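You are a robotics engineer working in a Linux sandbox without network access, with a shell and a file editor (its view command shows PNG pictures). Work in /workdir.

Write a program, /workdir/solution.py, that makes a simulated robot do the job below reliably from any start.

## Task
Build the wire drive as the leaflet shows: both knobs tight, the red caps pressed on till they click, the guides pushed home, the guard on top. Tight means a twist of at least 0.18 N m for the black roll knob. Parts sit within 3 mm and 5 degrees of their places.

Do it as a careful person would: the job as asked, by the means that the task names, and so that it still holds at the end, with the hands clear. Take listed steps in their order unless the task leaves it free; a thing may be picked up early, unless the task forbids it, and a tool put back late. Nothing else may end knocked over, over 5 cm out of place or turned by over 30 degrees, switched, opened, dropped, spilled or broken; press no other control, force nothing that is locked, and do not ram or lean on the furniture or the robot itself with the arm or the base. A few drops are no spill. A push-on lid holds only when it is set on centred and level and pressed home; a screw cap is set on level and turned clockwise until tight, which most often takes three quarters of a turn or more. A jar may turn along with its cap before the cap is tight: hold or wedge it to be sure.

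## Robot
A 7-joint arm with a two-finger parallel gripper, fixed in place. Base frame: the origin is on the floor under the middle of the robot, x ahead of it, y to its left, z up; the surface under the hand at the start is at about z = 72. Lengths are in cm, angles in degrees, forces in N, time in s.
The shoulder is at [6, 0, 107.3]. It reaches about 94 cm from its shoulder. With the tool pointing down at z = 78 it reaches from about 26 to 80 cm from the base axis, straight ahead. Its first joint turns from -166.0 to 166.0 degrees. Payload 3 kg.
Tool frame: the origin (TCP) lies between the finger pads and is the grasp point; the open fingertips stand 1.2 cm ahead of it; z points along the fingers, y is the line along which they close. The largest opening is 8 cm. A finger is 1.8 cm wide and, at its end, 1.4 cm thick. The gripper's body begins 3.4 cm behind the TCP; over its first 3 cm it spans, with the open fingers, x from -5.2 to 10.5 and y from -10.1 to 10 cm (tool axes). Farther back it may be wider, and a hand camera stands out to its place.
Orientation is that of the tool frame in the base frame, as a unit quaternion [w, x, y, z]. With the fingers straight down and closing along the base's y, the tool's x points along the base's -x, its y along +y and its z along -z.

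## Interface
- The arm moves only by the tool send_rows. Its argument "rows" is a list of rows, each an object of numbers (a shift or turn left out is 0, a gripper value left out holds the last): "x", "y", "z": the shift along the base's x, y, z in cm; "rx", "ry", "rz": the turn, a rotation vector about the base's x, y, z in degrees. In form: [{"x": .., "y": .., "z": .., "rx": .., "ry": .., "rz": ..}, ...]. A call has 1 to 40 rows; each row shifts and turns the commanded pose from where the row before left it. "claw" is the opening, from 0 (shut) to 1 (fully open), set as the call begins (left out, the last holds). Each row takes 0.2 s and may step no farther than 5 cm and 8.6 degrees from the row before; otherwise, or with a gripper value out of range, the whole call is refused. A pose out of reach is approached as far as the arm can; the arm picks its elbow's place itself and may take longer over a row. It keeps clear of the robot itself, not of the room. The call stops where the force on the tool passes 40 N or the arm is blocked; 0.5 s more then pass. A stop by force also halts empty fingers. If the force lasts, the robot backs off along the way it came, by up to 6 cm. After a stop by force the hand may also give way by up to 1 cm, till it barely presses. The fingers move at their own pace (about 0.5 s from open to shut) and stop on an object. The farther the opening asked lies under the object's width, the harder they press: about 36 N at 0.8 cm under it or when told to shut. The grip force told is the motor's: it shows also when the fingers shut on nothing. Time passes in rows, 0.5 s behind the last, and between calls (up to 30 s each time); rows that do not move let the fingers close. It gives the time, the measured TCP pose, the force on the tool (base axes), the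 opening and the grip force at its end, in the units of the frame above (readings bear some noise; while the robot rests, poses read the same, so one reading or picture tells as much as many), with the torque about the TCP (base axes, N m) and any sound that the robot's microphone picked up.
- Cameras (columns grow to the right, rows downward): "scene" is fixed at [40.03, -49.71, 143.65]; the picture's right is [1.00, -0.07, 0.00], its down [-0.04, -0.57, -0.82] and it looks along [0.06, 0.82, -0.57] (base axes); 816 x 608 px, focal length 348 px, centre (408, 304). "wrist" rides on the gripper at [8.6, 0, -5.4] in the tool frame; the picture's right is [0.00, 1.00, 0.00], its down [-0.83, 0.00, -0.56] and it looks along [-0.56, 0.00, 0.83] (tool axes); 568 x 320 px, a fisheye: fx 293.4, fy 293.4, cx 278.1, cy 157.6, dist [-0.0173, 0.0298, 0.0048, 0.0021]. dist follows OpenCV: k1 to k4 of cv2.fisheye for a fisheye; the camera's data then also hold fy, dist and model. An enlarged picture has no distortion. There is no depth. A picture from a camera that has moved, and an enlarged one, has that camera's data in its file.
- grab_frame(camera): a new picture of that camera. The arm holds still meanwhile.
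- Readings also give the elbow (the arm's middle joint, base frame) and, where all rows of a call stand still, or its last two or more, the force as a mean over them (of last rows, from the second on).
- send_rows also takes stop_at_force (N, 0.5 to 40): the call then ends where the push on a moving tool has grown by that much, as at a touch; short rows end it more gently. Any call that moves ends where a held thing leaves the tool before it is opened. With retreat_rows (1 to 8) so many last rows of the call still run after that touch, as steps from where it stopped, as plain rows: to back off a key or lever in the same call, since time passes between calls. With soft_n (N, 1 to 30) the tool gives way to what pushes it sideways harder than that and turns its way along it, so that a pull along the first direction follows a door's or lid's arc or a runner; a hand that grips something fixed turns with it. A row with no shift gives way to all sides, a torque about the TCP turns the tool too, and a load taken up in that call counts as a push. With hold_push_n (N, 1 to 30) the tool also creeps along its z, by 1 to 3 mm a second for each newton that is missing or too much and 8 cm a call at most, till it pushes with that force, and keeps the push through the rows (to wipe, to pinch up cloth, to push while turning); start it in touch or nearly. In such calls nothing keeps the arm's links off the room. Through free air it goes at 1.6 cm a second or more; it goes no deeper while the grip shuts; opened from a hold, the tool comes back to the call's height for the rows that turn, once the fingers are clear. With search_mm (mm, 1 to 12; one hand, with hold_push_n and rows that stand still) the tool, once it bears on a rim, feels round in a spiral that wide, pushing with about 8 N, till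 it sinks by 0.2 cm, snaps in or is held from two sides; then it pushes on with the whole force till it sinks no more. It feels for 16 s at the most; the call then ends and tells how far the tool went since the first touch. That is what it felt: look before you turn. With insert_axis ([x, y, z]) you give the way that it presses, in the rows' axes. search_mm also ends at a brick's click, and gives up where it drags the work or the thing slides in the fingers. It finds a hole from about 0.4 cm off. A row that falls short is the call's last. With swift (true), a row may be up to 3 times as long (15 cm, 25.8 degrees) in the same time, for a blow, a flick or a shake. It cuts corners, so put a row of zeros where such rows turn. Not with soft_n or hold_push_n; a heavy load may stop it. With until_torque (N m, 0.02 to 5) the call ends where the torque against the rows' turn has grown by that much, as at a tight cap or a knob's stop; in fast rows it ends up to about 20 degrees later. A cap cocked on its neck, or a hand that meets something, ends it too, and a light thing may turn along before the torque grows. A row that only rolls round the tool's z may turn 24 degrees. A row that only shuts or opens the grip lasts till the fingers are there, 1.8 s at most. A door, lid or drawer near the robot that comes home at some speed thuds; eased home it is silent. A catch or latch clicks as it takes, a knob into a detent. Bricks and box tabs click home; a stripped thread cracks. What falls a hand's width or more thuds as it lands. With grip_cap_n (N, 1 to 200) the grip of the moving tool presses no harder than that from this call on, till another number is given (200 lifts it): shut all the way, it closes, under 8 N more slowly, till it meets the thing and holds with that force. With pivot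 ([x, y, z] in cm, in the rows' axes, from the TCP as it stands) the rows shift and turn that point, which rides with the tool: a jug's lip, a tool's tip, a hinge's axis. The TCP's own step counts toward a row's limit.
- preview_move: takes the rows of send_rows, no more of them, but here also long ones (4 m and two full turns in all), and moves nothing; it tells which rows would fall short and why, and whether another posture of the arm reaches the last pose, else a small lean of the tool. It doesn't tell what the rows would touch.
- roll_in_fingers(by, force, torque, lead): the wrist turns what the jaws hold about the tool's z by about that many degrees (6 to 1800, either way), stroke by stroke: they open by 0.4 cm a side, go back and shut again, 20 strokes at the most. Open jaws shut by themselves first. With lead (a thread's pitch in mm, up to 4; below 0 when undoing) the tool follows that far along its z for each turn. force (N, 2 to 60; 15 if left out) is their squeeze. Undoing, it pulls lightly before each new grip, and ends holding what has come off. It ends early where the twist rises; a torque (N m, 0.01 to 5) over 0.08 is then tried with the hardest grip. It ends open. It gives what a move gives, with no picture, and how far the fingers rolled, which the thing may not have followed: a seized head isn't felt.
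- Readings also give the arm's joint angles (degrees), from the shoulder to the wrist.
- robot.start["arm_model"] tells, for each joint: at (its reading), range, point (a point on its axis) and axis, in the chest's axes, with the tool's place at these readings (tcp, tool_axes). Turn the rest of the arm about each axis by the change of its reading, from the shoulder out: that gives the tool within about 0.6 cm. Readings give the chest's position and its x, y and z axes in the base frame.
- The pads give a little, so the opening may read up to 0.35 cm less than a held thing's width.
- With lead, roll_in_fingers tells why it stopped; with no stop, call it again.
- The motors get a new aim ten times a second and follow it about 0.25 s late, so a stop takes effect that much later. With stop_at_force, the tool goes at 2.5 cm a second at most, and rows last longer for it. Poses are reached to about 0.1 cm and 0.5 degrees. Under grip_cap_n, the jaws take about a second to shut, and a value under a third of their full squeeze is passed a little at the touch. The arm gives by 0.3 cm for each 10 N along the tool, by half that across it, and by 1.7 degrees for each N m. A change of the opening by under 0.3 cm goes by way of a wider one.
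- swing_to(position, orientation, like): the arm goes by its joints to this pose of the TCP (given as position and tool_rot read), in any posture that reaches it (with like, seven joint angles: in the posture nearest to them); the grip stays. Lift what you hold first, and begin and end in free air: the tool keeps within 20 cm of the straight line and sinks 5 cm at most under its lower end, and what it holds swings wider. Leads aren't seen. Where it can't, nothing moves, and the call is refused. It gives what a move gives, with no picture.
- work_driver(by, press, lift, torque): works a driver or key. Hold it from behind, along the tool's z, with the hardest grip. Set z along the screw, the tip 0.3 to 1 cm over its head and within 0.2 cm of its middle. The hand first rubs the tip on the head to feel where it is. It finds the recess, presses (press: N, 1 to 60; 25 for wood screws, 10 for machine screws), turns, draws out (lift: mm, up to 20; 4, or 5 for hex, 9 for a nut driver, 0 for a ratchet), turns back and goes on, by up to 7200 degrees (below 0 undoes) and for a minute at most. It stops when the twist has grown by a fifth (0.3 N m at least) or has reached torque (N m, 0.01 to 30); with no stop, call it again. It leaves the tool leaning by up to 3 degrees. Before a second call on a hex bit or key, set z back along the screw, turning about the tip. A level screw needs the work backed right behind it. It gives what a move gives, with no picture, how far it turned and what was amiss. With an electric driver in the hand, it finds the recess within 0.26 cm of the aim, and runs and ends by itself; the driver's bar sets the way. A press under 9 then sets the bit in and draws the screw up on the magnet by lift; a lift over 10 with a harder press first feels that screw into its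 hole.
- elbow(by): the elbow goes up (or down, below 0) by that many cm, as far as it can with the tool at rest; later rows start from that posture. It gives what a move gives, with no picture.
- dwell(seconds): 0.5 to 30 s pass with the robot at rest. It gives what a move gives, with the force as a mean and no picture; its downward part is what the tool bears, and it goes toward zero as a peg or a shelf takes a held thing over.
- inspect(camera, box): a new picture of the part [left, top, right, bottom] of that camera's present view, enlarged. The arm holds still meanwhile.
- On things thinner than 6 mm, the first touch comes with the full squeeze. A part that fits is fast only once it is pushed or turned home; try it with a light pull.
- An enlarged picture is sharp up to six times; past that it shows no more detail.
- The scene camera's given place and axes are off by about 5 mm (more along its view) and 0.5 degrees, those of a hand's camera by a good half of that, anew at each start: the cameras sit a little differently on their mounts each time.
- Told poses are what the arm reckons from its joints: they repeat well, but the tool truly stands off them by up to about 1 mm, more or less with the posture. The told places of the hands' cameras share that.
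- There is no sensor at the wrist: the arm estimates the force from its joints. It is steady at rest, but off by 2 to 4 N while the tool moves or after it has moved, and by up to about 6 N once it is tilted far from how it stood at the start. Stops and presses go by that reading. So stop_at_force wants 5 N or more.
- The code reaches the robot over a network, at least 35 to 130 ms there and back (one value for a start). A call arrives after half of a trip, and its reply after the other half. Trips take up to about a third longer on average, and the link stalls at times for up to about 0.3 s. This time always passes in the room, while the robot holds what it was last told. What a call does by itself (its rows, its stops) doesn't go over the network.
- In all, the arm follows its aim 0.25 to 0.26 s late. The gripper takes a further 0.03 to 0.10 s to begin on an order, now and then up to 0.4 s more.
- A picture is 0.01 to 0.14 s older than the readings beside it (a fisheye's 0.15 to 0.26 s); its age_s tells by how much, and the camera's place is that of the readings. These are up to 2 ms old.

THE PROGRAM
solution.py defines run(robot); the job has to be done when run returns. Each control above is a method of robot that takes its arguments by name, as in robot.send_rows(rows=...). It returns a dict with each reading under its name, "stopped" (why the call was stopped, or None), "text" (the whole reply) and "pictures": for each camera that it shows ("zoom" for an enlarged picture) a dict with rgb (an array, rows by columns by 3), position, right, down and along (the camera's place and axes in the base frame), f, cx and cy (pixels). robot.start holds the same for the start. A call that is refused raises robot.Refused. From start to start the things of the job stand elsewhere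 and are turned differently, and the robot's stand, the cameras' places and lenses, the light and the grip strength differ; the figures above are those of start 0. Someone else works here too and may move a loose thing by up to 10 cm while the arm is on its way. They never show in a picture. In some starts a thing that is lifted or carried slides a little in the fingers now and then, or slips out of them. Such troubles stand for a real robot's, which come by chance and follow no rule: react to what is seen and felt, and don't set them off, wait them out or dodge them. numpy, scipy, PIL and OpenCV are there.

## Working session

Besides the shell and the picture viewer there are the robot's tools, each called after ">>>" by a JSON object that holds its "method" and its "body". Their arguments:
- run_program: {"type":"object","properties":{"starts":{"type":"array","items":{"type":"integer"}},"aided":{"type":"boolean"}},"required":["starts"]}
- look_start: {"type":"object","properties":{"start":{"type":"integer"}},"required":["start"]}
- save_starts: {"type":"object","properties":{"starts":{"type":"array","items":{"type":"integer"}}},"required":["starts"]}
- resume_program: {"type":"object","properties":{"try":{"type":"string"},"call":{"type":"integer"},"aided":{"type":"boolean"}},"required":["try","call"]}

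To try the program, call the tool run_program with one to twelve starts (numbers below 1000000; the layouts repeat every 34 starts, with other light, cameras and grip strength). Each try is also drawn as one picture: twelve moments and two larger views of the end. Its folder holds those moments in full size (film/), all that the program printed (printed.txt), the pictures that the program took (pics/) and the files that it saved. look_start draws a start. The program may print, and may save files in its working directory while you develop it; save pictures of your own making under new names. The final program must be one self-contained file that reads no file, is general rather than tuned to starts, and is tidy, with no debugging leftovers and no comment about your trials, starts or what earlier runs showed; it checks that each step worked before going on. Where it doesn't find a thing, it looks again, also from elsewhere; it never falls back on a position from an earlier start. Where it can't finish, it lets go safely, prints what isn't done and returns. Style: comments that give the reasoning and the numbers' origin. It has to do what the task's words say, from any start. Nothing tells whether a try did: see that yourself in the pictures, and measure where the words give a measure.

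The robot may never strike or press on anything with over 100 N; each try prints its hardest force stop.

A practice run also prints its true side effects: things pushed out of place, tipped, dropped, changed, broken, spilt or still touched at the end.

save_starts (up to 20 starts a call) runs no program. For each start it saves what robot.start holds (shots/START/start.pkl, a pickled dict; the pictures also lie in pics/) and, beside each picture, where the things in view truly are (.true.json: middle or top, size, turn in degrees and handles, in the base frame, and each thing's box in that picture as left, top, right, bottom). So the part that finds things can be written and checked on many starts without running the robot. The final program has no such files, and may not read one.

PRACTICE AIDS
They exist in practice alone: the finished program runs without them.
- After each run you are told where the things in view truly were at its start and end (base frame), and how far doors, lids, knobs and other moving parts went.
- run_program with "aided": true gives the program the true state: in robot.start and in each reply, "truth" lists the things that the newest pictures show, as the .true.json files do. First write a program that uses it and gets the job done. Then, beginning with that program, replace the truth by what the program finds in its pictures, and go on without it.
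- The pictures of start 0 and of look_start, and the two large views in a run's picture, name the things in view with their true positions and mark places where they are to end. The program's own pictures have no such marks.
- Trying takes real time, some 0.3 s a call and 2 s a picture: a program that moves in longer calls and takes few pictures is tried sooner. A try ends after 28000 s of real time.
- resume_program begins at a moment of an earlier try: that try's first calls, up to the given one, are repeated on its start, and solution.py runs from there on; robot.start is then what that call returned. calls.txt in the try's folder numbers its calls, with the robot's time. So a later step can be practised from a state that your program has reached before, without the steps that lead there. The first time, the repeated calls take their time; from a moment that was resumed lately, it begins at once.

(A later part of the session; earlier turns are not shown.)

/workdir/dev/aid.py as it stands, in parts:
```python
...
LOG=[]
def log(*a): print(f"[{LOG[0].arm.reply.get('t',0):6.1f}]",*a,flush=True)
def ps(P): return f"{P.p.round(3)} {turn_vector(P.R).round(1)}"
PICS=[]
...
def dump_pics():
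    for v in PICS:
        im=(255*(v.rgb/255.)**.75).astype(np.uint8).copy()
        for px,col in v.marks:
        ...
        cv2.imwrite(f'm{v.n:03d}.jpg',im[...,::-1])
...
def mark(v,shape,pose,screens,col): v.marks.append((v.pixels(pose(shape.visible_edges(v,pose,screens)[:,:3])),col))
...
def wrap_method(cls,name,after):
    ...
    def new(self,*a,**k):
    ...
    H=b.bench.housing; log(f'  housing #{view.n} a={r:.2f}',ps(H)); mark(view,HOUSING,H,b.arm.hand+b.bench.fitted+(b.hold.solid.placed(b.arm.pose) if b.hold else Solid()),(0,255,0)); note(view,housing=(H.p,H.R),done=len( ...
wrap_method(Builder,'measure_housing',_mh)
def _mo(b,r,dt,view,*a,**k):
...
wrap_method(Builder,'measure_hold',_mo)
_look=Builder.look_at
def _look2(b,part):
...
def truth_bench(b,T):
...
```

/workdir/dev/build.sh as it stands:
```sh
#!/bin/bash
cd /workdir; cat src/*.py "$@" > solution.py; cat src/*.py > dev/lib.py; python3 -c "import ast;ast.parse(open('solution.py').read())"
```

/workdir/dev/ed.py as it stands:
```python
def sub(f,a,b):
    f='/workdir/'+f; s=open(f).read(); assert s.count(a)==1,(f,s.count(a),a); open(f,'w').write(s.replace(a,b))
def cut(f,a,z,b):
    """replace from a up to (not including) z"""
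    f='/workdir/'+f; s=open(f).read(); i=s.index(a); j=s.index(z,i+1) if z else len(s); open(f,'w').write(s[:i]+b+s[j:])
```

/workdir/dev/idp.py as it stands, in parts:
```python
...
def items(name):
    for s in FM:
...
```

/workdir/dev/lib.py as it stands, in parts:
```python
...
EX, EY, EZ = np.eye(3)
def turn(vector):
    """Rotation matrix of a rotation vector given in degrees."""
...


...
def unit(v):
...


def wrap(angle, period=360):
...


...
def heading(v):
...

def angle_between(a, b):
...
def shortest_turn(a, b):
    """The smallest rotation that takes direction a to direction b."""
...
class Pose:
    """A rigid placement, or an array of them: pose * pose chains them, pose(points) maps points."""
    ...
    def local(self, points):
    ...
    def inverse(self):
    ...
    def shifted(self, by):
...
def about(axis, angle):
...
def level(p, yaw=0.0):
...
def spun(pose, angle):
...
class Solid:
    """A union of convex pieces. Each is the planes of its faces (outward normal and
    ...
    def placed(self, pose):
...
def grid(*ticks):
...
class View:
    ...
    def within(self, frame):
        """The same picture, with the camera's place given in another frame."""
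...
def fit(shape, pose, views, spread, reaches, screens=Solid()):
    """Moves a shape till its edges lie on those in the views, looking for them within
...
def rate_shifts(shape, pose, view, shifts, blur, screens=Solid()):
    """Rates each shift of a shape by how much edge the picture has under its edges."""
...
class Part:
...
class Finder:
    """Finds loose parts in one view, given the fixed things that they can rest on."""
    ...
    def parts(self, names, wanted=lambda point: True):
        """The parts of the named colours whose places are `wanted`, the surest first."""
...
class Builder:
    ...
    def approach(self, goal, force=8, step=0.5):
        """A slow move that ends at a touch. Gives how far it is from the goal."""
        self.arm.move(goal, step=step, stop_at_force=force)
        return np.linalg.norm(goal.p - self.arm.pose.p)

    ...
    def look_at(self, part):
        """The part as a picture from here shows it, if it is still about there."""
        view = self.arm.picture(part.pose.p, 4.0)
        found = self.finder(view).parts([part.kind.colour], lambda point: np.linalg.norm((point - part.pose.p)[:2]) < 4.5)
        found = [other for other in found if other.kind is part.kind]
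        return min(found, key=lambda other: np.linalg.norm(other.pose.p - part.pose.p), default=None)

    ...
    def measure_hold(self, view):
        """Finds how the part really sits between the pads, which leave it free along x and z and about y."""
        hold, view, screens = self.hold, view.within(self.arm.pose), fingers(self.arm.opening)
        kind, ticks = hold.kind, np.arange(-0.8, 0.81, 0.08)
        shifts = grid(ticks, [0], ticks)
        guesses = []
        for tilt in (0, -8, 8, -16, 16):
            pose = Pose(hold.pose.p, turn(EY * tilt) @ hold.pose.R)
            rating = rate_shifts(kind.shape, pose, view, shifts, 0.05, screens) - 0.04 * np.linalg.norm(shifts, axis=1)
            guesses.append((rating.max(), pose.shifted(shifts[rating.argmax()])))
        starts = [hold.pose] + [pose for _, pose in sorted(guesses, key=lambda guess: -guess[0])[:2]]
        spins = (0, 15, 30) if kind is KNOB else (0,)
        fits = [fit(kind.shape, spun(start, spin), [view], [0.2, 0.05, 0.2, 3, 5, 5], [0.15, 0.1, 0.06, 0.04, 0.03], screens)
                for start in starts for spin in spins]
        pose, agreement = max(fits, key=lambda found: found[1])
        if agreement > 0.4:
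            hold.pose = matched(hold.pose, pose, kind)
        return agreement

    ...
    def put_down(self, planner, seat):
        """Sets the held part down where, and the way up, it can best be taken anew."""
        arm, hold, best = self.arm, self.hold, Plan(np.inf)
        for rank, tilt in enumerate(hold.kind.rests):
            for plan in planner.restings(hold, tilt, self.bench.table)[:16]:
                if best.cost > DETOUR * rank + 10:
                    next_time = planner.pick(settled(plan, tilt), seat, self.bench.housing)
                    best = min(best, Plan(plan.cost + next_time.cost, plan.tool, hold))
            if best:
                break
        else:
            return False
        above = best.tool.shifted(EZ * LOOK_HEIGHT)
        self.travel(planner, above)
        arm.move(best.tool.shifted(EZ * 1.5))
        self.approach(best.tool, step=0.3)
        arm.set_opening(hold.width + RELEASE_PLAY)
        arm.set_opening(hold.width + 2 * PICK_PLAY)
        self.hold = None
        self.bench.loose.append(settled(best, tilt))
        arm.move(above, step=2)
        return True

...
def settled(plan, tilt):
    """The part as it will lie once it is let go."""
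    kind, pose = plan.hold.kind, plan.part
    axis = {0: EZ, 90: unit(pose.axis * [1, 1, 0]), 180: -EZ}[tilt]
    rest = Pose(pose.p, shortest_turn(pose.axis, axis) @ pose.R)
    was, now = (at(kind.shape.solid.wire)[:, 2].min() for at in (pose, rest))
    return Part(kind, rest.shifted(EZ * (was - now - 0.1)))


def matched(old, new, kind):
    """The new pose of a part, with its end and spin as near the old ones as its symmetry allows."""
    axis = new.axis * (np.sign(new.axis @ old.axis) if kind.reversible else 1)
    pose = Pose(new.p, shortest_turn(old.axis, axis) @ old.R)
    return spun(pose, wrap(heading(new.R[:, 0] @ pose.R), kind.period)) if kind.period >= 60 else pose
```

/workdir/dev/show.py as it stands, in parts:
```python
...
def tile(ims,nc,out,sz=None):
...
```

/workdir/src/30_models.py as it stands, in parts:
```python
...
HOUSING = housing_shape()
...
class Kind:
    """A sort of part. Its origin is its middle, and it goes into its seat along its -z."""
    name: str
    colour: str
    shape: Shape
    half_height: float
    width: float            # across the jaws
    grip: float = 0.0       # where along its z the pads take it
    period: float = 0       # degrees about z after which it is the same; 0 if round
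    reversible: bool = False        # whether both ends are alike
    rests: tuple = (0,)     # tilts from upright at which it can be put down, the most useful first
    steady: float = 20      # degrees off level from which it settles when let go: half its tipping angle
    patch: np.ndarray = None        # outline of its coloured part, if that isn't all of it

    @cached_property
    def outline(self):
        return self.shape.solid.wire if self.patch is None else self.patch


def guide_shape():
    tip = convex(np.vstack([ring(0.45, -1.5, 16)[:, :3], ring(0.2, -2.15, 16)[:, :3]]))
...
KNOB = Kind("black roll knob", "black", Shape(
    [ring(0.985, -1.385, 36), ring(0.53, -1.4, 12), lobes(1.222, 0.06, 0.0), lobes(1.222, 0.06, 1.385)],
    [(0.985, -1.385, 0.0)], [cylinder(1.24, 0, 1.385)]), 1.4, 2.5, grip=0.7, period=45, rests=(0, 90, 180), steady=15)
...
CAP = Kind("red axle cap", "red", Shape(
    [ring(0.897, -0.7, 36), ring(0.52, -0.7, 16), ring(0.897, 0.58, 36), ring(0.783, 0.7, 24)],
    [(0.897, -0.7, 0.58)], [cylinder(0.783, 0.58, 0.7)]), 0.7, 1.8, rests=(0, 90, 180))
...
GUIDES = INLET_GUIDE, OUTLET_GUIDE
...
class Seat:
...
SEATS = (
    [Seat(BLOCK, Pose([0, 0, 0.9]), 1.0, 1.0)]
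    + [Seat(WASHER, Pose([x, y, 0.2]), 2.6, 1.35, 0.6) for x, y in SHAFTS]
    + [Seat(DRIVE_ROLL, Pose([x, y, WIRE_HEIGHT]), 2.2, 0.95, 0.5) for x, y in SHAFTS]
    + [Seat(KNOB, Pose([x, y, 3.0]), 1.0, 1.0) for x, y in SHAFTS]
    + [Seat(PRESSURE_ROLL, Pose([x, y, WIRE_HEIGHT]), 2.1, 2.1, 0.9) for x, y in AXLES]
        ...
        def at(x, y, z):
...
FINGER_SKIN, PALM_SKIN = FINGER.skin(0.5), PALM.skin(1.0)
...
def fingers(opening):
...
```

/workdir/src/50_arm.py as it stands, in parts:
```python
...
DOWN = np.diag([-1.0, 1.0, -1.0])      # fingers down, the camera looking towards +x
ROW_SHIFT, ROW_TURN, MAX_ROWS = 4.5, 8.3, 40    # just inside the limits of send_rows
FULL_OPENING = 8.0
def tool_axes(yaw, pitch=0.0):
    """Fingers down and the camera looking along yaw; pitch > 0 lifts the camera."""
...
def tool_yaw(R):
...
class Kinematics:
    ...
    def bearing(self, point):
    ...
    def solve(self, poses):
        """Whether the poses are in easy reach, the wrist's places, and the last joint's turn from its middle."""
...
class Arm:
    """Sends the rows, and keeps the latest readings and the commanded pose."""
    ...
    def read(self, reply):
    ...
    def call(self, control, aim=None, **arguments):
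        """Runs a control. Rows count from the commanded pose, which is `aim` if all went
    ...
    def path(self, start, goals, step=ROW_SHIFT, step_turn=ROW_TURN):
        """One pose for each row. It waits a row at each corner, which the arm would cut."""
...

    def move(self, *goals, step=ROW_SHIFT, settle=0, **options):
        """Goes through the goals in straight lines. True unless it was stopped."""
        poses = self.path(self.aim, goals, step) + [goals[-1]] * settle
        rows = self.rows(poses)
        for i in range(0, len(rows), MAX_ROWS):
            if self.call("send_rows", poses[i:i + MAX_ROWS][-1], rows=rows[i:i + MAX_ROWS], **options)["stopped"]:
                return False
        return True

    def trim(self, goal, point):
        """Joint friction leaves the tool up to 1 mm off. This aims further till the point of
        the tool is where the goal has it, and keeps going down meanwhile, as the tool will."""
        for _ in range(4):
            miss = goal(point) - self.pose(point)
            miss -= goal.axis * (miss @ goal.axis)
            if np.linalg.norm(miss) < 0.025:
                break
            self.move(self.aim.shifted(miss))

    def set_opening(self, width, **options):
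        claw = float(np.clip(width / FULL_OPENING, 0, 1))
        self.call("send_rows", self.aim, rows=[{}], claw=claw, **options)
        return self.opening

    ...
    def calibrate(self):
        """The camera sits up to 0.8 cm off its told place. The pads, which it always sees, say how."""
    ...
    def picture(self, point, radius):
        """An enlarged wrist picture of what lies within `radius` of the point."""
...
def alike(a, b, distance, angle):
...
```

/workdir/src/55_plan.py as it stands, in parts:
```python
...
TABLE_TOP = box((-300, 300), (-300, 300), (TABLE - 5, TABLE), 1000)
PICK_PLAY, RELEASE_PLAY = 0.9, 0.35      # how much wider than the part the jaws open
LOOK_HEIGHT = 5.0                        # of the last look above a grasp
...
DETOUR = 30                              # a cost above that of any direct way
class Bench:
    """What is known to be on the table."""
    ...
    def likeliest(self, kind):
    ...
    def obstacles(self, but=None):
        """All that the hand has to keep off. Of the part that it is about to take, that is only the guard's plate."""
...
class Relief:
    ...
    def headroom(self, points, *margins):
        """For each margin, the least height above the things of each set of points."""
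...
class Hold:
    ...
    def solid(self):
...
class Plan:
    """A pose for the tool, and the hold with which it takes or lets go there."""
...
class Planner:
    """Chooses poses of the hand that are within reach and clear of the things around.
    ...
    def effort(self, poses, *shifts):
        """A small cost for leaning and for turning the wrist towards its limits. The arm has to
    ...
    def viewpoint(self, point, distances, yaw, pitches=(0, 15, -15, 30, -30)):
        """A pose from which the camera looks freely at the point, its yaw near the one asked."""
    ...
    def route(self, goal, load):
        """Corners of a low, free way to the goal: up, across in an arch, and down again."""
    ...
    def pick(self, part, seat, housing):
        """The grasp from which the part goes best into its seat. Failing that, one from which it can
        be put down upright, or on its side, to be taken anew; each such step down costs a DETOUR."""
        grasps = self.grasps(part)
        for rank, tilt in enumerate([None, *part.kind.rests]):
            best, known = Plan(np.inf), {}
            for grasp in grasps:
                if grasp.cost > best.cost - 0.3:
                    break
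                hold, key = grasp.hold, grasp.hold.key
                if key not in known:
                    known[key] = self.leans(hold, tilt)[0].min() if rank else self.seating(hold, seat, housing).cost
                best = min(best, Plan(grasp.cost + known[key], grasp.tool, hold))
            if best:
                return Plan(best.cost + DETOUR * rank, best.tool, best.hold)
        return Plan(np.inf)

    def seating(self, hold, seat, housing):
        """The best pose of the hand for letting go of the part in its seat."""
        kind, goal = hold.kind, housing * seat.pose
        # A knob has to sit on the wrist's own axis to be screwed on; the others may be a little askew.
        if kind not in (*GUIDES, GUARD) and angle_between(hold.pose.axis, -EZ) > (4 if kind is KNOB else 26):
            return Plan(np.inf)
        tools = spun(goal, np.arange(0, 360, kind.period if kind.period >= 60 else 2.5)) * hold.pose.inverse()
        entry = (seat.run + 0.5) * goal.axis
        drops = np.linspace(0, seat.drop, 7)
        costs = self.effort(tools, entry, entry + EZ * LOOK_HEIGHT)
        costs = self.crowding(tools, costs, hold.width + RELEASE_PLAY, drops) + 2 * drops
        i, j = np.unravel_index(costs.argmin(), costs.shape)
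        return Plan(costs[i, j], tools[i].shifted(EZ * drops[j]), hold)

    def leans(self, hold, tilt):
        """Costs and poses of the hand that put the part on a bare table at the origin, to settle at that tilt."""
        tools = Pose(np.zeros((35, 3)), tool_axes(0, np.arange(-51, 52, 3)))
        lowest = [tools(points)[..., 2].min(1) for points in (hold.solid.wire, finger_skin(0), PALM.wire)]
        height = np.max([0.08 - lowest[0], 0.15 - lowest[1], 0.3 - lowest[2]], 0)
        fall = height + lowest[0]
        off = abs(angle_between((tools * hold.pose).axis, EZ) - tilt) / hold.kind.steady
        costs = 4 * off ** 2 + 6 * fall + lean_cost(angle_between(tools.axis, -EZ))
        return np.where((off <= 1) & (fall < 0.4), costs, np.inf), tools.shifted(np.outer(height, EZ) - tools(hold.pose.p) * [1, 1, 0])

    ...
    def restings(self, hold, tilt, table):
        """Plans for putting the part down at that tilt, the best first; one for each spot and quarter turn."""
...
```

```bash
cd /workdir; head -22 runs/015_start30/printed.txt | cut -c1-150; ls runs/015_start30/pics | head -20
```

```text
fast 138 [49.24, 40.81, 82.73] 0.02
fast 374 [49.3, 40.75, 82.58] -0.08
fast 611 [49.29, 40.77, 82.75] -0.06
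fast 847 [49.27, 40.78, 82.68] -0.11
fast 1084 [49.29, 40.76, 82.75] 0.03
fast 1320 [49.23, 40.82, 82.71] -0.07
fast 1556 [49.28, 40.77, 82.76] -0.08
fast 1792 [49.29, 40.76, 82.7] -0.05
1828 q7 -129.4 mean -0.035 [-0.04, 0.0, 0.02, -0.02, -0.04, -0.13] F [-0.7, 2.5, 0.8] [49.21, 40.79, 82.75] 2.44
1866 q7 -91.7 mean -0.052 [-0.09, -0.12, -0.04, -0.04, -0.01, -0.01] F [0.0, 2.3, 0.2] [49.21, 40.82, 82.74] 2.44
1904 q7 -53.8 mean -0.078 [0.01, 0.03, -0.18, -0.09, -0.16, -0.08] F [0.0, 4.6, 0.2] [49.23, 40.85, 82.73] 2.44
1941 q7 -16.9 mean 0.017 [-0.05, -0.04, 0.0, 0.07, 0.03, 0.09] F [-0.9, 0.5, 0.9] [49.26, 40.79, 82.74] 2.44
1979 q7 20.9 mean 0.123 [0.16, 0.16, 0.1, 0.12, 0.1, 0.1] F [-0.8, 1.4, 2.1] [49.22, 40.76, 82.74] 2.46
2017 q7 58.8 mean 0.125 [0.05, 0.09, 0.23, 0.14, 0.04, 0.2] F [-0.4, 2.1, 1.3] [49.26, 40.77, 82.76] 2.46
2053 q7 95.0 mean 0.16 [0.28, 0.13, 0.08, 0.26, 0.16, 0.05] F [-0.5, 3.4, 0.5] [49.27, 40.75, 82.78] 2.46
2097 q7 -125.8 mean 0.142 [0.12, 0.04, 0.21, 0.26, 0.2, 0.02] F [-0.4, 2.1, 0.5] [49.2, 40.77, 82.8] 2.46
2133 q7 -89.2 mean 0.13 [0.15, 0.12, 0.07, 0.16, 0.15, 0.13] F [0.2, 1.5, 0.6] [49.22, 40.78, 82.8] 2.46
2171 q7 -51.4 mean 0.122 [0.12, 0.2, 0.06, 0.07, 0.19, 0.09] F [1.2, 2.0, -0.6] [49.23, 40.76, 82.81] 2.47
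2209 q7 -13.1 mean 0.105 [0.0, 0.09, 0.17, 0.07, 0.14, 0.16] F [0.5, 4.1, 1.3] [49.24, 40.8, 82.78] 2.44
2247 q7 24.9 mean 0.18 [0.04, 0.08, 0.22, 0.2, 0.24, 0.3] F [-1.8, 2.5, 0.6] [49.22, 40.78, 82.79] 2.46
2284 q7 61.5 mean 0.185 [0.22, 0.05, 0.15, 0.27, 0.12, 0.3] F [1.9, 2.8, -0.2] [49.22, 40.79, 82.81] 2.44
2321 q7 98.6 mean 0.16 [0.28, 0.19, 0.15, 0.22, 0.05, 0.07] F [-1.2, 2.5, 0.5] [49.25, 40.74, 82.84] 2.46
267_zoom.json
267_zoom.png
317_zoom.json
317_zoom.png
366_zoom.json
366_zoom.png
415_zoom.json
415_zoom.png
463_zoom.json
463_zoom.png
466_zoom.json
466_zoom.png
```

```bash
cd /workdir && python3 - <<'E'
from PIL import Image
import numpy as np
ims=[]
for n in (267,317,366,415,463):
    a=np.array(Image.open(f'runs/015_start30/pics/{n}_zoom.png').convert('RGB')).astype(float)
    h,w=a.shape[:2]; c=a[h//2-120:h//2+60,w//2-90:w//2+90]
    ims.append(np.array(Image.fromarray((255*(c/255)**.5).astype(np.uint8)).resize((360,360),Image.LANCZOS)))
ims.append(ims[0]*0)
Image.fromarray(np.vstack([np.hstack(ims[:3]),np.hstack(ims[3:])])).save('v/g.jpg',quality=90)
E
```

```text
(no output)
```

View /workdir/v/g.jpg

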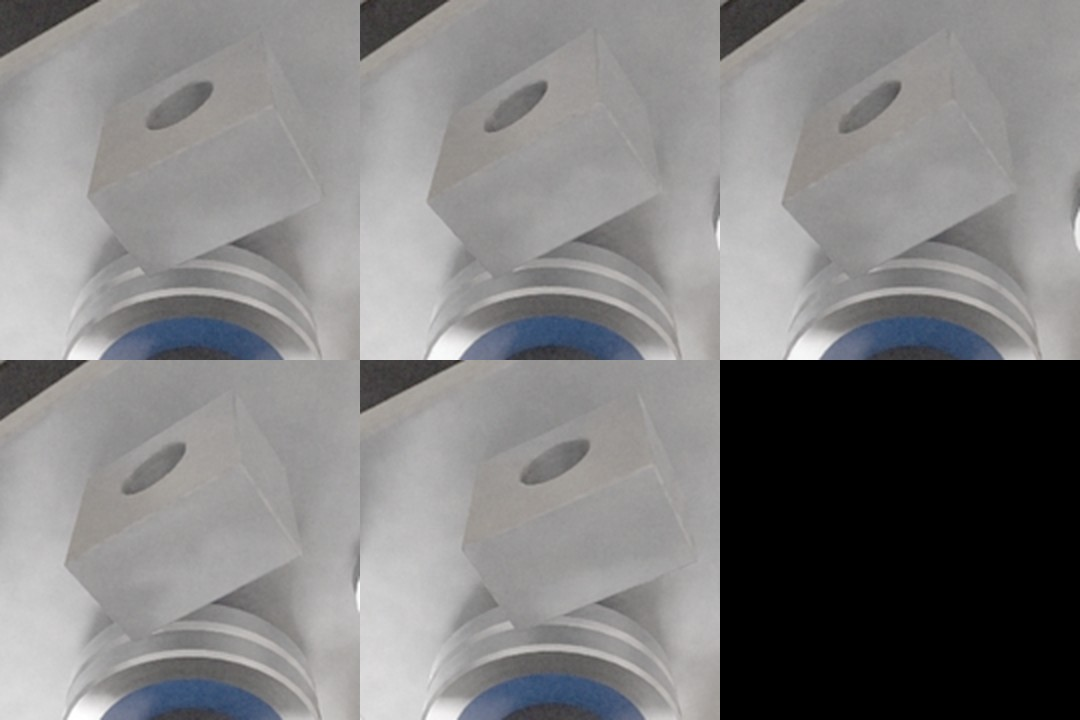

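```bash
cd /workdir && python3 - <<'E'
from PIL import Image
import numpy as np
ims=[]
for n in (267,317,366,415,463):
    a=np.array(Image.open(f'runs/015_start30/pics/{n}_zoom.png').convert('RGB')).astype(float)
    h,w=a.shape[:2]; c=a[h//2+20:h//2+180,w//2-80:w//2+80]
    ims.append(np.array(Image.fromarray((255*(c/255)**.45).astype(np.uint8)).resize((360,360),Image.LANCZOS)))
ims.append(ims[0]*0)
Image.fromarray(np.vstack([np.hstack(ims[:3]),np.hstack(ims[3:])])).save('v/g.jpg',quality=90)
E
```

```text
(no output)
```

View /workdir/v/g.jpg

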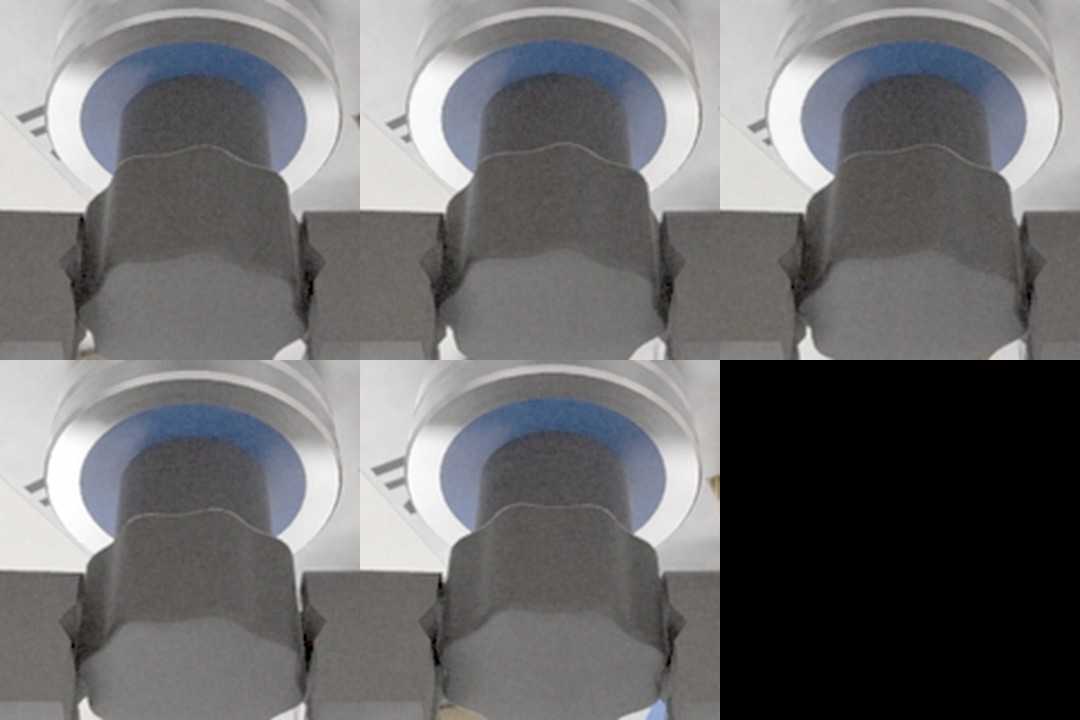

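```bash
cd /workdir && sed -n 186,196p runs/015_start30/calls.txt; cat > dev/e6.py <<'E'
from scipy.spatial.transform import Rotation
import numpy as np
def run(robot):
    S={'r':robot.start}; q=lambda:S['r']['joint angles'][6]
    def go(**k): S['r']=robot.send_rows(**k); return S['r']
    def yaw():
        w,x,y,z=S['r']['tool_rot']; R=Rotation.from_quat([x,y,z,w]).as_matrix(); return round(np.degrees(np.arctan2(R[1,1],R[0,1]))-90,1)
    def knob():
        r=robot.inspect(camera='wrist',box=[200,100,360,260]); return [(t['centre'],t['yaw']) for t in r['truth'] if 'knob' in t['name'] and t['centre'][2]>80]
    def series(tag,n,step,m=6,**k):
        for _ in range(n):
            M=[]; y0=yaw()
            for _ in range(m): M.append(go(rows=[{'rz':-step}],**k)['moment'][2])
            r=S['r']; print(tag,'hand',y0,'->',yaw(),'knob',knob(),'M',round(np.mean(M),3),'F',r['wrist_force'],'op',r['opening'],r['finger_force'],r['position'],flush=True)
    def regrip(z,dx=0,**k):
        go(rows=[{}],claw=3.0/8); n=int(np.ceil((q()+190)/20)); a=(q()+190)/n*1.1; dz=z-S['r']['position'][2]
        go(rows=[{'rz':a,'z':dz/n}]*n); go(rows=[{}],claw=0,**k)
    print(q(),knob())
    series('a',3,7)
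    series('b',10,2.5,4)
    series('c',2,7)
    regrip(82.45); series('low',4,7)
    regrip(82.75,grip_cap_n=200); series('cap200',3,7)
    series('fast',1,22,4)
    regrip(82.75,grip_cap_n=20); go(rows=[{}]*5); series('cap20',4,7)
    go(rows=[{}],claw=3.0/8); go(rows=[{'z':2}]*3)
E
cp dev/e6.py solution.py
```

```text
186 236.8 s send_rows
187 237.8 s send_rows
188 240.8 s send_rows
189 241.8 s send_rows
190 242.6 s send_rows
191 243.4 s send_rows
192 244.2 s send_rows
193 244.9 s send_rows
194 245.7 s send_rows
195 246.6 s send_rows
196 247.4 s send_rows
```

```bash
cd /workdir && sed -i "s/series('a',3,7)/series('a',1,7)/; s/series('c',2,7)/series('c',1,7)/" solution.py
```

```text
(no output)
```

>>> {"method": "resume_program", "body": {"try": "015_start30", "call": 201, "aided": true}}

```text
start 30: the program ran to its end; ended at 369 s after 159 calls; force stops 0; side effects: none; picture: runs/016_start30/film.png
truly, at the start (base frame, cm): wire drive housing middle [55.0, 42.3, 78.1], turned -42.0 degrees; brass thrust washer middle [26.7, 51.8, 74.2], turned -45.0 degrees; blue drive roll middle [19.9, 50.1, 72.6], turned -134.0 degrees; black pressure roll middle [57.8, 8.7, 72.6], turned -141.0 degrees; brass thrust washer middle [32.7, 45.8, 74.2], turned -45.0 degrees; blue drive roll middle [44.8, 23.8, 72.6], turned -7.0 degrees; black pressure roll middle [42.9, 34.6, 72.6], turned 160.0 degrees; white inlet guide middle [41.2, 65.7, 73.9], turned 45.0 degrees; brass outlet guide middle [63.8, 20.8, 73.9], turned -136.0 degrees; brass guide block middle [26.7, 44.3, 73.9], turned -63.0 degrees; amber guard middle [71.8, 28.3, 75.2], turned -46.0 degrees; black roll knob middle [42.6, 73.7, 73.4], turned -176.0 degrees; red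 axle cap middle [69.7, 44.7, 72.7], turned 69.0 degrees; black roll knob middle [40.7, 28.1, 73.4], turned 3.0 degrees; red axle cap middle [60.1, 25.6, 73.9], turned -129.0 degrees; roll board middle [36.8, 55.9, 73.3], turned -45.0 degrees
truly, at the end (base frame, cm): wire drive housing middle [55.0, 42.2, 78.1], turned -42.0 degrees; blue drive roll middle [49.2, 40.8, 79.2], turned 18.0 degrees; black pressure roll middle [57.8, 8.7, 72.6], turned -141.0 degrees; blue drive roll middle [54.3, 36.3, 79.2], turned 78.0 degrees; black pressure roll middle [42.9, 34.6, 72.6], turned 160.0 degrees; brass outlet guide middle [63.8, 20.8, 73.9], turned -136.0 degrees; brass guide block middle [53.1, 40.0, 79.1], turned -42.0 degrees; amber guard middle [71.8, 28.3, 75.2], turned -46.0 degrees; black roll knob middle [32.2, 51.6, 74.6], turned 169.0 degrees; red axle cap middle [69.7, 44.7, 72.7], turned 69.0 degrees; black roll knob middle [49.2, 40.8, 81.2], turned 5.0 degrees; red axle cap middle [60.1, 25.6, 73.9], turned -129.0 degrees; roll board middle [36.8, 55.9, 73.3], turned -45.0 degrees; guard board middle [66.7, 23.4, 73.1], turned -46.0 degrees; wire drive leaflet middle [73.0, 63.3, 85.3], turned -39.0 degrees
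2.77]
b hand 83.3 -> 73.5 knob [([49.2, 40.8, 81.2], 38.0)] M 0.073 F [0.0, 0.9, 0.0] op 2.44 24.7 [49.24, 40.79, 82.77]
b hand 73.5 -> 63.6 knob [([49.2, 40.8, 81.2], 28.0)] M 0.18 F [0.7, 1.8, 0.6] op 2.44 24.8 [49.24, 40.79, 82.77]
b hand 63.6 -> 53.9 knob [([49.2, 40.8, 81.2], 21.0)] M 0.192 F [0.3, 1.0, 1.2] op 2.44 25.6 [49.25, 40.79, 82.76]
b hand 53.9 -> 43.8 knob [([49.2, 40.8, 81.2], 15.0)] M 0.265 F [1.6, 2.3, -0.5] op 2.46 25.5 [49.25, 40.78, 82.76]
b hand 43.8 -> 33.7 knob [([49.2, 40.8, 81.2], 13.0)] M 0.12 F [0.4, 2.6, 0.7] op 2.47 25.1 [49.23, 40.78, 82.73]
b hand 33.7 -> 23.7 knob [([49.2, 40.8, 81.2], 13.0)] M 0.098 F [0.4, 1.1, -0.3] op 2.44 24.7 [49.24, 40.78, 82.73]
b hand 23.7 -> 13.9 knob [([49.2, 40.8, 81.2], 12.0)] M 0.215 F [-0.9, 0.6, 0.8] op 2.47 24.8 [49.28, 40.79, 82.73]
b hand 13.9 -> 3.7 knob [([49.2, 40.8, 81.2], 12.0)] M 0.168 F [1.1, 0.2, 0.6] op 2.46 25.0 [49.26, 40.78, 82.72]
c hand 3.7 -> -38.5 knob [([49.2, 40.8, 81.2], 11.0)] M 0.138 F [0.9, 2.4, -0.8] op 2.46 25.5 [49.24, 40.78, 82.73]
low hand -110.2 -> -152.0 knob [([49.2, 40.8, 81.2], 10.0)] M 0.113 F [-0.7, 0.6, -2.0] op 2.48 25.5 [49.23, 40.78, 82.52]
low hand -152.0 -> -193.7 knob [([49.2, 40.8, 81.2], 10.0)] M 0.193 F [-0.4, 2.5, 0.7] op 2.5 24.9 [49.26, 40.75, 82.5]
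low hand -193.7 -> -235.7 knob [([49.2, 40.8, 81.2], 9.0)] M 0.153 F [1.1, 2.2, 1.4] op 2.48 25.0 [49.25, 40.77, 82.5]
low hand -235.7 -> 82.5 knob [([49.2, 40.8, 81.2], 8.0)] M 0.158 F [-0.7, 2.2, 0.3] op 2.47 25.1 [49.26, 40.76, 82.49]
cap200 hand -107.6 -> -149.2 knob [([49.2, 40.8, 81.2], 8.0)] M 0.165 F [1.0, 1.6, -1.1] op 2.47 25.2 [49.23, 40.78, 82.71]
cap200 hand -149.2 -> -191.3 knob [([49.2, 40.8, 81.2], 7.0)] M 0.135 F [1.0, 4.5, 1.0] op 2.44 24.9 [49.21, 40.79, 82.71]
cap200 hand -191.3 -> -233.2 knob [([49.2, 40.8, 81.2], 6.0)] M 0.143 F [0.8, 2.0, 1.1] op 2.46 24.9 [49.25, 40.77, 82.71]
fast hand -233.2 -> 38.5 knob [([49.2, 40.8, 81.2], 6.0)] M 0.205 F [-0.7, 2.9, 0.7] op 2.46 24.7 [49.23, 40.79, 82.7]
cap20 hand -108.0 -> -149.7 knob [([49.2, 40.8, 81.2], 6.0)] M 0.103 F [0.5, 2.2, -0.4] op 2.48 19.6 [49.26, 40.75, 82.74]
cap20 hand -149.7 -> -191.4 knob [([49.2, 40.8, 81.2], 5.0)] M 0.138 F [0.0, 1.3, 0.2] op 2.46 18.6 [49.26, 40.76, 82.74]
cap20 hand -191.4 -> -233.9 knob [([49.2, 40.8, 81.2], 5.0)] M 0.148 F [-0.3, 4.3, 0.4] op 2.47 18.6 [49.23, 40.77, 82.73]
cap20 hand -233.9 -> 84.5 knob [([49.2, 40.8, 81.2], 5.0)] M 0.138 F [0.0, 3.5, 0.9] op 2.47 18.4 [49.22, 40.78, 82.71]
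```

```bash
cd /workdir
cd dev && python3 - <<'E'
from ed import *
sub('src/50_arm.py','''    def set_opening(self, width, **options):''','''    def roll(self, angle, sink=0.0):
        """Turns the upright tool about itself, which may go in longer rows than other turns."""
        n = int(np.ceil(abs(angle) / ROW_ROLL))
        aim = Pose(self.aim.p - EZ * sink, about(EZ, angle) @ self.aim.R)
        return not self.call("send_rows", aim, rows=[{"rz": angle / n, "z": -sink / n}] * n)["stopped"]

    def set_opening(self, width, **options):''')
sub('src/50_arm.py','ROW_SHIFT, ROW_TURN, MAX_ROWS = 4.5, 8.3, 40 ','ROW_SHIFT, ROW_TURN, ROW_ROLL, MAX_ROWS = 4.5, 8.3, 23, 40 ')
sub('src/55_plan.py','''        costs = self.effort(tools, entry, entry + EZ * LOOK_HEIGHT)
''','''        costs = self.effort(tools, entry, entry + EZ * LOOK_HEIGHT)
        if kind is KNOB:        # the first stroke should be a long one, for the thread to catch
            costs += np.maximum(0, self.arm.joints.solve(tools)[2] + 70) / 40
''')
sub('src/55_plan.py','''    def leans(self, hold, tilt):''','''    def sweep(self, tool):
        """How far the upright hand can turn about itself from this pose: clockwise (below 0) and back."""
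        limits = []
        for sign in (-1, 1):
            angles = sign * np.arange(0, 300, 5)
            free = self.relief.headroom((level(np.tile(tool.p, (60, 1)), angles) * Pose(R=tool.R))(PALM_SKIN), 0.6)[0] > 0.2
            free &= sign * (angles - self.arm.joints.solve(tool)[2]) < 140
            limits.append(angles[max(0, np.argmin(free) - 1)])
        return limits

    def leans(self, hold, tilt):''')
E
cd .. && cat > src/70_build.py <<'E'


# ---------------------------------------------------------------------------
# Handling parts
# ---------------------------------------------------------------------------

class Setback(Exception):
    """An attempt has gone wrong in a way that a new one may mend."""


class Handler:
    """Looks at parts, takes them and puts them down."""

    def __init__(self, robot):
        self.arm = Arm(robot)
        self.bench = Bench()
        self.white = None
        self.hold = None

    def planner(self, but=None):
        return Planner(self.arm, self.bench.obstacles(but))

    def check_grip(self):
        if self.hold and abs(self.arm.opening - self.hold.width) > 0.45:
            raise Setback("it slipped in the fingers")

    def go(self, *goals, **options):
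        """A move through free air."""
        arrived = self.arm.move(*goals, **options) and alike(self.arm.pose, goals[-1], 0.8, 4)
        self.check_grip()
        if not arrived:
            raise Setback("the hand did not get there")

    def travel(self, planner, goal, **options):
        load = self.hold.solid.wire if self.hold else np.zeros((0, 3))
        self.go(*planner.route(goal, load), settle=1, **options)

    def approach(self, goal, force=8, step=0.5):
        """A slow move that ends at a touch. Gives how far it is from the goal."""
        self.arm.move(goal, step=step, stop_at_force=force)
        self.check_grip()
        return np.linalg.norm(goal.p - self.arm.pose.p)

    # Looking

    def finder(self, view):
        return Finder(view, self.white, TABLE_TOP + self.bench.fixed, self.arm.hand)

    def look_at(self, part):
        """The part as a picture from here shows it, if it is still about there."""
        view = self.arm.picture(part.pose.p, 4.0)
        found = self.finder(view).parts([part.kind.colour], lambda point: np.linalg.norm((point - part.pose.p)[:2]) < 4.5)
        found = [other for other in found if other.kind is part.kind]
        return min(found, key=lambda other: np.linalg.norm(other.pose.p - part.pose.p), default=None)

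    def measure_housing(self, view, spread=0.3):
        screens = self.arm.hand + self.bench.fitted + (self.hold.solid.placed(self.arm.pose) if self.hold else Solid())
        ticks = np.arange(-1.5 * spread, 1.5 * spread + 0.01, 0.08)
        shifts = grid(ticks, ticks, np.arange(-0.24, 0.25, 0.08))
        pose = self.bench.housing
        pose = pose.shifted(shifts[rate_shifts(HOUSING, pose, view, shifts, 0.05, screens).argmax()])
        pose, agreement = fit(HOUSING, pose, [view], [0.2, 0.2, 0.2, 0.15, 0.15, 0.5], [0.15, 0.1, 0.06, 0.04, 0.04], screens)
        if agreement > 0.45:
            self.bench.housing = pose
        return agreement

    def measure_hold(self, view):
        """Finds how the part really sits between the pads, which leave it free along x and z and about y."""
        hold, view, screens = self.hold, view.within(self.arm.pose), fingers(self.arm.opening)
        kind, ticks = hold.kind, np.arange(-0.8, 0.81, 0.08)
        shifts = grid(ticks, [0], ticks)
        guesses = []
        for tilt in (0, -8, 8, -16, 16):
            pose = Pose(hold.pose.p, turn(EY * tilt) @ hold.pose.R)
            rating = rate_shifts(kind.shape, pose, view, shifts, 0.05, screens) - 0.04 * np.linalg.norm(shifts, axis=1)
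            guesses.append((rating.max(), pose.shifted(shifts[rating.argmax()])))
        starts = [hold.pose] + [pose for _, pose in sorted(guesses, key=lambda guess: -guess[0])[:2]]
        spins = (0, 15, 30) if kind is KNOB else (0,)
        fits = [fit(kind.shape, spun(start, spin), [view], [0.2, 0.05, 0.2, 3, 5, 5], [0.15, 0.1, 0.06, 0.04, 0.03], screens)
                for start in starts for spin in spins]
        pose, agreement = max(fits, key=lambda found: found[1])
        if agreement > 0.4:
            hold.pose = matched(hold.pose, pose, kind)
        return agreement

    # Taking and putting down

    def take(self, planner, part, grasp):
        arm, hold = self.arm, grasp.hold
        above = grasp.tool.shifted(EZ * LOOK_HEIGHT)
        self.travel(planner, above, claw=(hold.width + PICK_PLAY) / FULL_OPENING)
        seen = self.look_at(part)
        if seen is None:
            raise Setback("it is no longer there")
        now = matched(grasp.part, seen.pose, part.kind)
        pose = now * hold.pose.inverse()
        self.go(pose.shifted(EZ * (LOOK_HEIGHT - 1.2)))
        if self.approach(pose) > 0.3:
            raise Setback("the fingers met something")
        hold.pose = arm.pose.inverse() * now
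        hold.pose.p[1] = -(hold.pose.R @ (EZ * part.kind.grip))[1]
        if abs(arm.set_opening(0) - hold.width) > 0.4:
            arm.set_opening(hold.width + PICK_PLAY)
            raise Setback("the fingers missed it")
        self.hold = hold
        self.bench.loose.remove(part)
        self.go(arm.aim.shifted(EZ * 2), step=1.0)
        self.go(above, settle=1)
        self.measure_hold(arm.picture(arm.pose(hold.pose.p), part.kind.reach + 1))

    def release(self):
        self.arm.set_opening(self.hold.width + RELEASE_PLAY)
        self.hold = None

    def put_down(self, planner, seat):
        """Sets the held part down where, and the way up, it can best be taken anew."""
        arm, hold, best = self.arm, self.hold, Plan(np.inf)
        for rank, tilt in enumerate(hold.kind.rests):
            for plan in planner.restings(hold, tilt, self.bench.table)[:16]:
                if best.cost > DETOUR * rank + 10:
                    next_time = planner.pick(settled(plan, tilt), seat, self.bench.housing)
                    best = min(best, Plan(plan.cost + next_time.cost, plan.tool, hold))
            if best:
                break
        else:
            raise Setback("there is no place to put it down")
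        above = best.tool.shifted(EZ * LOOK_HEIGHT)
        self.travel(planner, above)
        self.go(best.tool.shifted(EZ * 1.5))
        self.approach(best.tool, step=0.3)
        self.release()
        arm.set_opening(hold.width + 2 * PICK_PLAY)
        self.bench.loose.append(settled(best, tilt))
        self.go(above, step=2)


def settled(plan, tilt):
    """The part as it will lie once it is let go."""
    kind, pose = plan.hold.kind, plan.part
    axis = {0: EZ, 90: unit(pose.axis * [1, 1, 0]), 180: -EZ}[tilt]
    rest = Pose(pose.p, shortest_turn(pose.axis, axis) @ pose.R)
    was, now = (at(kind.shape.solid.wire)[:, 2].min() for at in (pose, rest))
    return Part(kind, rest.shifted(EZ * (was - now - 0.1)))


def matched(old, new, kind):
    """The new pose of a part, with its end and spin as near the old ones as its symmetry allows."""
    axis = new.axis * (np.sign(new.axis @ old.axis) if kind.reversible else 1)
    pose = Pose(new.p, shortest_turn(old.axis, axis) @ old.R)
    return spun(pose, wrap(heading(new.R[:, 0] @ pose.R), kind.period)) if kind.period >= 60 else pose
E
cat > src/80_assemble.py <<'E'


# ---------------------------------------------------------------------------
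# Fitting parts to the housing
# ---------------------------------------------------------------------------

HOPS = [(0, 0)] + [(r * x, r * y) for r in (0.06, 0.12) for x, y in ((1, 0), (-1, 0), (0, 1), (0, -1))]
PITCH = 0.1             # of the knobs' thread
THREAD = 6 * 360        # degrees from the first touch to the seat
TIGHT = 0.18            # N m
CLUTCH = 30             # N of grip, under which the pads slip on a knob at about 0.26 N m
SCREW_HEIGHT = 4.55     # of the TCP over the plate: the pads on the knob's head, the fingers' backs clear of the pins


class Builder(Handler):
    def line_up(self, place, gap, radius):
        """Measures housing and part in one picture. Gives the tool pose that has the part at its place in the housing."""
        view = self.arm.picture(self.arm.pose(self.hold.pose.p) - gap / 2 * (self.bench.housing * place).axis, radius)
        self.measure_hold(view)
        if self.measure_housing(view) < 0.45:
            raise Setback("the housing is not where it was")
        return self.bench.housing * place * self.hold.pose.inverse()

    def proud(self, seat):
        """How far the held part still stands out of its seat."""
        return (self.bench.housing * seat.pose).local(self.arm.pose(self.hold.pose.p))[2]

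    def enter(self, seat, tool):
        """Slides the held part in as far as the tool pose has it. Where it lands on the rim, it tries next to that."""
        arm, home = self.arm, self.bench.housing * seat.pose
        tip = self.hold.pose(-EZ * seat.kind.half_height)
        left = home.local(tool(self.hold.pose.p))[2]
        for hop in HOPS:
            rim = tool.shifted(home.R @ [*hop, seat.rim + 0.2 - left])
            self.approach(rim, force=10)
            arm.trim(rim, tip, home.axis)
            self.approach(arm.aim.shifted(home.axis * (max(left, 0.15) - self.proud(seat))), step=0.2)
            if self.proud(seat) < seat.rim - 0.28:
                return
            arm.move(arm.aim.shifted(home.axis * 0.4))
        raise Setback("it does not go in")

    def twist(self, readings=12):
        """The mean torque against turning on slowly. Single readings scatter by 0.08 N m."""
        torques = []
        for _ in range(readings):
            self.arm.roll(-6)
            torques.append(self.arm.reply["moment"][2])
        return np.mean(torques)

    def screw(self, planner, seat):
        """Turns the knob down in strokes till the pads slip on it, as a clutch would. Gives the twist."""
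        arm, width = self.arm, self.hold.width
        centre = arm.pose(self.hold.pose.p) * [1, 1, 0] + EZ * (self.bench.housing.p[2] + SCREW_HEIGHT)
        ahead, back = planner.sweep(Pose(centre, tool_axes(tool_yaw(arm.aim.R))))
        start = Pose(centre, tool_axes(tool_yaw(arm.aim.R) + back))
        # The first stroke keeps the hand as it holds the knob, and presses a little for the thread to catch.
        first = [level(centre * [1, 1, 0] - EZ * angle / ahead * 0.1, angle) * arm.aim.shifted(-centre * [1, 1, 0])
                 for angle in np.linspace(0, ahead, int(-ahead / 7) + 2)[1:]]
        arm.follow(first)
        turned, stroke, free = -ahead, back - ahead, None
        while turned < 2 * THREAD:
            arm.set_opening(width + 0.5)
            arm.move(Pose(centre, tool_axes(tool_yaw(arm.aim.R))))
            arm.roll(stroke)
            arm.move(start)
            arm.set_opening(0, grip_cap_n=CLUTCH)
            turned += stroke
            if free is not None and turned < THREAD + 150:
                arm.roll(-stroke, PITCH * stroke / 360)
                continue
            arm.roll(72 - stroke, PITCH * stroke / 360 if free is None else 0)
            twist = self.twist()
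            if free is None:
                free = twist
            elif twist - free > 0.6 * TIGHT:
                break
        arm.set_opening(width + 0.5, grip_cap_n=200)
        return twist - free

    def install(self, planner, seat, plan):
        arm, kind = self.arm, seat.kind
        place = self.bench.housing.inverse() * plan.part
        out = plan.part.axis * (seat.run + 0.4)
        self.travel(planner, plan.tool.shifted(out + EZ * LOOK_HEIGHT))
        tool = self.line_up(place, 6, 9)
        self.go(tool.shifted(out + EZ * 1.5))
        self.go(tool.shifted(out), step=0.75, settle=1)
        self.enter(seat, self.line_up(place, 2, kind.reach + 3.5))
        if kind is KNOB:
            self.screw(planner, seat)
        self.finish(planner, seat)

    def inspect_seat(self, seat):
        """The part's pose in its seat's frame as a picture shows it, and how well."""
        kind = seat.kind
        view = self.arm.picture((self.bench.housing * seat.pose).p, kind.reach + 3.5)
        self.measure_housing(view)
        home, screens = self.bench.housing * seat.pose, self.arm.hand + self.bench.fixed
        lifts = np.outer(np.arange(-0.1, seat.run, 0.05), home.axis)
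        starts = [spun(home, spin) for spin in ((0, 15, 30) if kind is KNOB else (0,))]
        starts += [start.shifted(lifts[rate_shifts(kind.shape, start, view, lifts, 0.04, screens).argmax()]) for start in starts]
        spread = np.r_[0.04 + 0.2 * abs(home.axis), 2, 2, 3]
        pose, agreement = max((fit(kind.shape, start, [view], spread, [0.15, 0.1, 0.05, 0.04], screens) for start in starts),
                              key=lambda found: found[1])
        return home.inverse() * pose, agreement
E
cd dev && python3 - <<'E'
from ed import *
sub('src/50_arm.py','''    def move(self, *goals, step=ROW_SHIFT, settle=0, **options):
        """Goes through the goals in straight lines. True unless it was stopped."""
        poses = self.path(self.aim, goals, step) + [goals[-1]] * settle
        rows = self.rows(poses)
''','''    def move(self, *goals, step=ROW_SHIFT, settle=0, **options):
        """Goes through the goals in straight lines. True unless it was stopped."""
        return self.follow(self.path(self.aim, goals, step) + [goals[-1]] * settle, **options)

    def follow(self, poses, **options):
        rows = self.rows(poses)
''')
sub('src/50_arm.py','''    def trim(self, goal, point):
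        """Joint friction leaves the tool up to 1 mm off. This aims further till the point of
        the tool is where the goal has it, and keeps going down meanwhile, as the tool will."""''','''    def trim(self, goal, point, axis):
        """Joint friction leaves the tool up to 1 mm off. This aims further till, seen along
        the axis, the point of the tool is where the goal has it."""''')
sub('src/50_arm.py','miss -= goal.axis * (miss @ goal.axis)','miss -= axis * (miss @ axis)')
sub('src/30_models.py','''    @cached_property
    def outline(self):''','''    @cached_property
    def reach(self):
        return np.linalg.norm(self.shape.solid.wire, axis=1).max()

    @cached_property
    def outline(self):''')
s=open('aid.py').read().replace('wrap_method(Builder,','wrap_method(Handler,').replace('Builder.look_at','Handler.look_at')
s+='''
import io,os
def save_ck(b,name):
    G=globals(); ids={id(v):k for k,v in G.items() if isinstance(v,(Kind,Shape,type)) and getattr(v,'__module__',__name__)==__name__}
    class P(pickle.Pickler):
        def persistent_id(s,o):
            if isinstance(o,Seat): return ('s',SEATS.index(o))
            if o is b.arm.robot: return ('r',0)
            if id(o) in ids: return ('g',ids[id(o)])
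    keep=b.arm.reply; b.arm.reply={'t':keep['t']}; b.arm.lens.known_slopes={}
    P(open(f'ck_{name}.pkl','wb')).dump(b); b.arm.reply=keep; log('checkpoint',name)
def load_ck(robot,f):
    class U(pickle.Unpickler):
        def persistent_load(s,i): return SEATS[i[1]] if i[0]=='s' else robot if i[0]=='r' else globals()[i[1]]
    b=U(open(f,'rb')).load(); b.arm.read(robot.start); return b
def _is(b,r,dt,seat):
    v=PICS[-1]; mark(v,seat.kind.shape,b.bench.housing*seat.pose*r[0],b.arm.hand,(255,0,255)); log(f'  seated #{v.n} a={r[1]:.2f}',ps(r[0]))
wrap_method(Builder,'inspect_seat',_is)
wrap_method(Builder,'proud',lambda b,r,dt,seat:log('  proud',round(r,2),'F',b.arm.force.round(1)))
wrap_method(Builder,'twist',lambda b,r,dt:log('  twist',round(r,3),'grip',b.arm.reply['finger_force'],b.arm.pose.p))
wrap_method(Builder,'screw',lambda b,r,dt,*a:log('  screwed',round(r,3)))
wrap_method(Planner,'sweep',lambda b,r,dt,*a:log('  sweep',r))
'''
open('aid.py','w').write(s)
E
cat > x1.py <<'E'
def finish(self,planner,seat):
    arm=self.arm; kind=seat.kind; ax=(self.bench.housing*seat.pose).axis
    if kind is CAP or kind in GUIDES:
        for i in range(12):
            arm.move(arm.aim.shifted(-ax*.1),settle=2); self.proud(seat)
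            if arm.force@ax>28 or 'click' in arm.reply['text']: log(arm.reply['text'][-300:],list(arm.reply)); break
        v=arm.picture((self.bench.housing*seat.pose).p,5.5); self.measure_hold(v); self.measure_housing(v); self.proud(seat); arm.move(arm.aim.shifted(ax*.03*max(0,arm.force@ax)))
    if kind is KNOB: self.hold=None
    else: self.release()
    arm.move(arm.aim.shifted(EZ*2),step=1.); arm.move(arm.aim.shifted(EZ*4),settle=1)
    self.inspect_seat(seat); self.bench.done.append(seat)
Builder.finish=finish
def run(robot):
    try:
        if CK: b=load_ck(robot,CK); LOG.append(b); arm=b.arm
        else:
            b=Builder(robot); LOG.append(b); arm=b.arm
            log('calib',arm.calibrate(),arm.lens.eye)
            T=list(robot.start['truth']); truth_bench(b,T)
            H=b.bench.housing; pl=b.planner(); b.travel(pl,pl.viewpoint(H.p,[36],arm.joints.bearing(H.p),(20,0)).tool); v=arm.picture(H.p,24)
            T+=[t for t in arm.reply['truth'] if not any(t['name']==u['name'] and t['centre']==u['centre'] for u in T)]; b.bench=Bench(); truth_bench(b,T)
            b.measure_housing(v); px=v.rgb.reshape(-1,3).astype(float); sat=1-px.min(1)/px.max(1).clip(1); b.white=np.median(px[(sat<.3)&(px.mean(1)>np.percentile(px.mean(1),50))],0)
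        for seat in SEATS[len(b.bench.done):NSEATS]:
            for attempt in range(4):
              try:
                if not b.hold:
                    save_ck(b,f'{SEATS.index(seat)}_{attempt}')
                    part=b.bench.likeliest(seat.kind)[0]; log('===',seat.kind.name,part.pose.p); pl=b.planner(part)
                    b.travel(pl,pl.viewpoint(part.pose.p,[19,23,28],arm.joints.bearing(part.pose.p)).tool,claw=1.); seen=b.look_at(part)
                    if seen: part.pose=seen.pose
                    g=pl.pick(part,seat,b.bench.housing)
                    log('  plan',round(g.cost,2),g.tool.p,'yaw',round(tool_yaw(g.tool.R)),g.hold.pose.p,'askew',round(angle_between(g.hold.pose.axis,-EZ)))
                    b.take(pl,part,g); save_ck(b,f'{SEATS.index(seat)}_{attempt}h')
                pl=b.planner(); plan=pl.seating(b.hold,seat,b.bench.housing)
                if not plan: b.put_down(pl,seat); log('  put down',b.bench.loose[-1].pose.p); continue
                log('  seating',round(plan.cost,2),'yaw',round(wrap(tool_yaw(plan.tool.R)-b.bench.housing.yaw)))
                b.install(pl,seat,plan); break
              except Setback as e: log('SETBACK',e); arm.move(arm.aim.shifted(EZ*4))
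            else: break
    finally: dump_pics()
NSEATS=14; CK=None
E
cd .. && dev/build.sh dev/aid.py dev/x1.py && python3 -c "
import sys; sys.path.insert(0,'.'); import solution"
```

```text
(no output)
```

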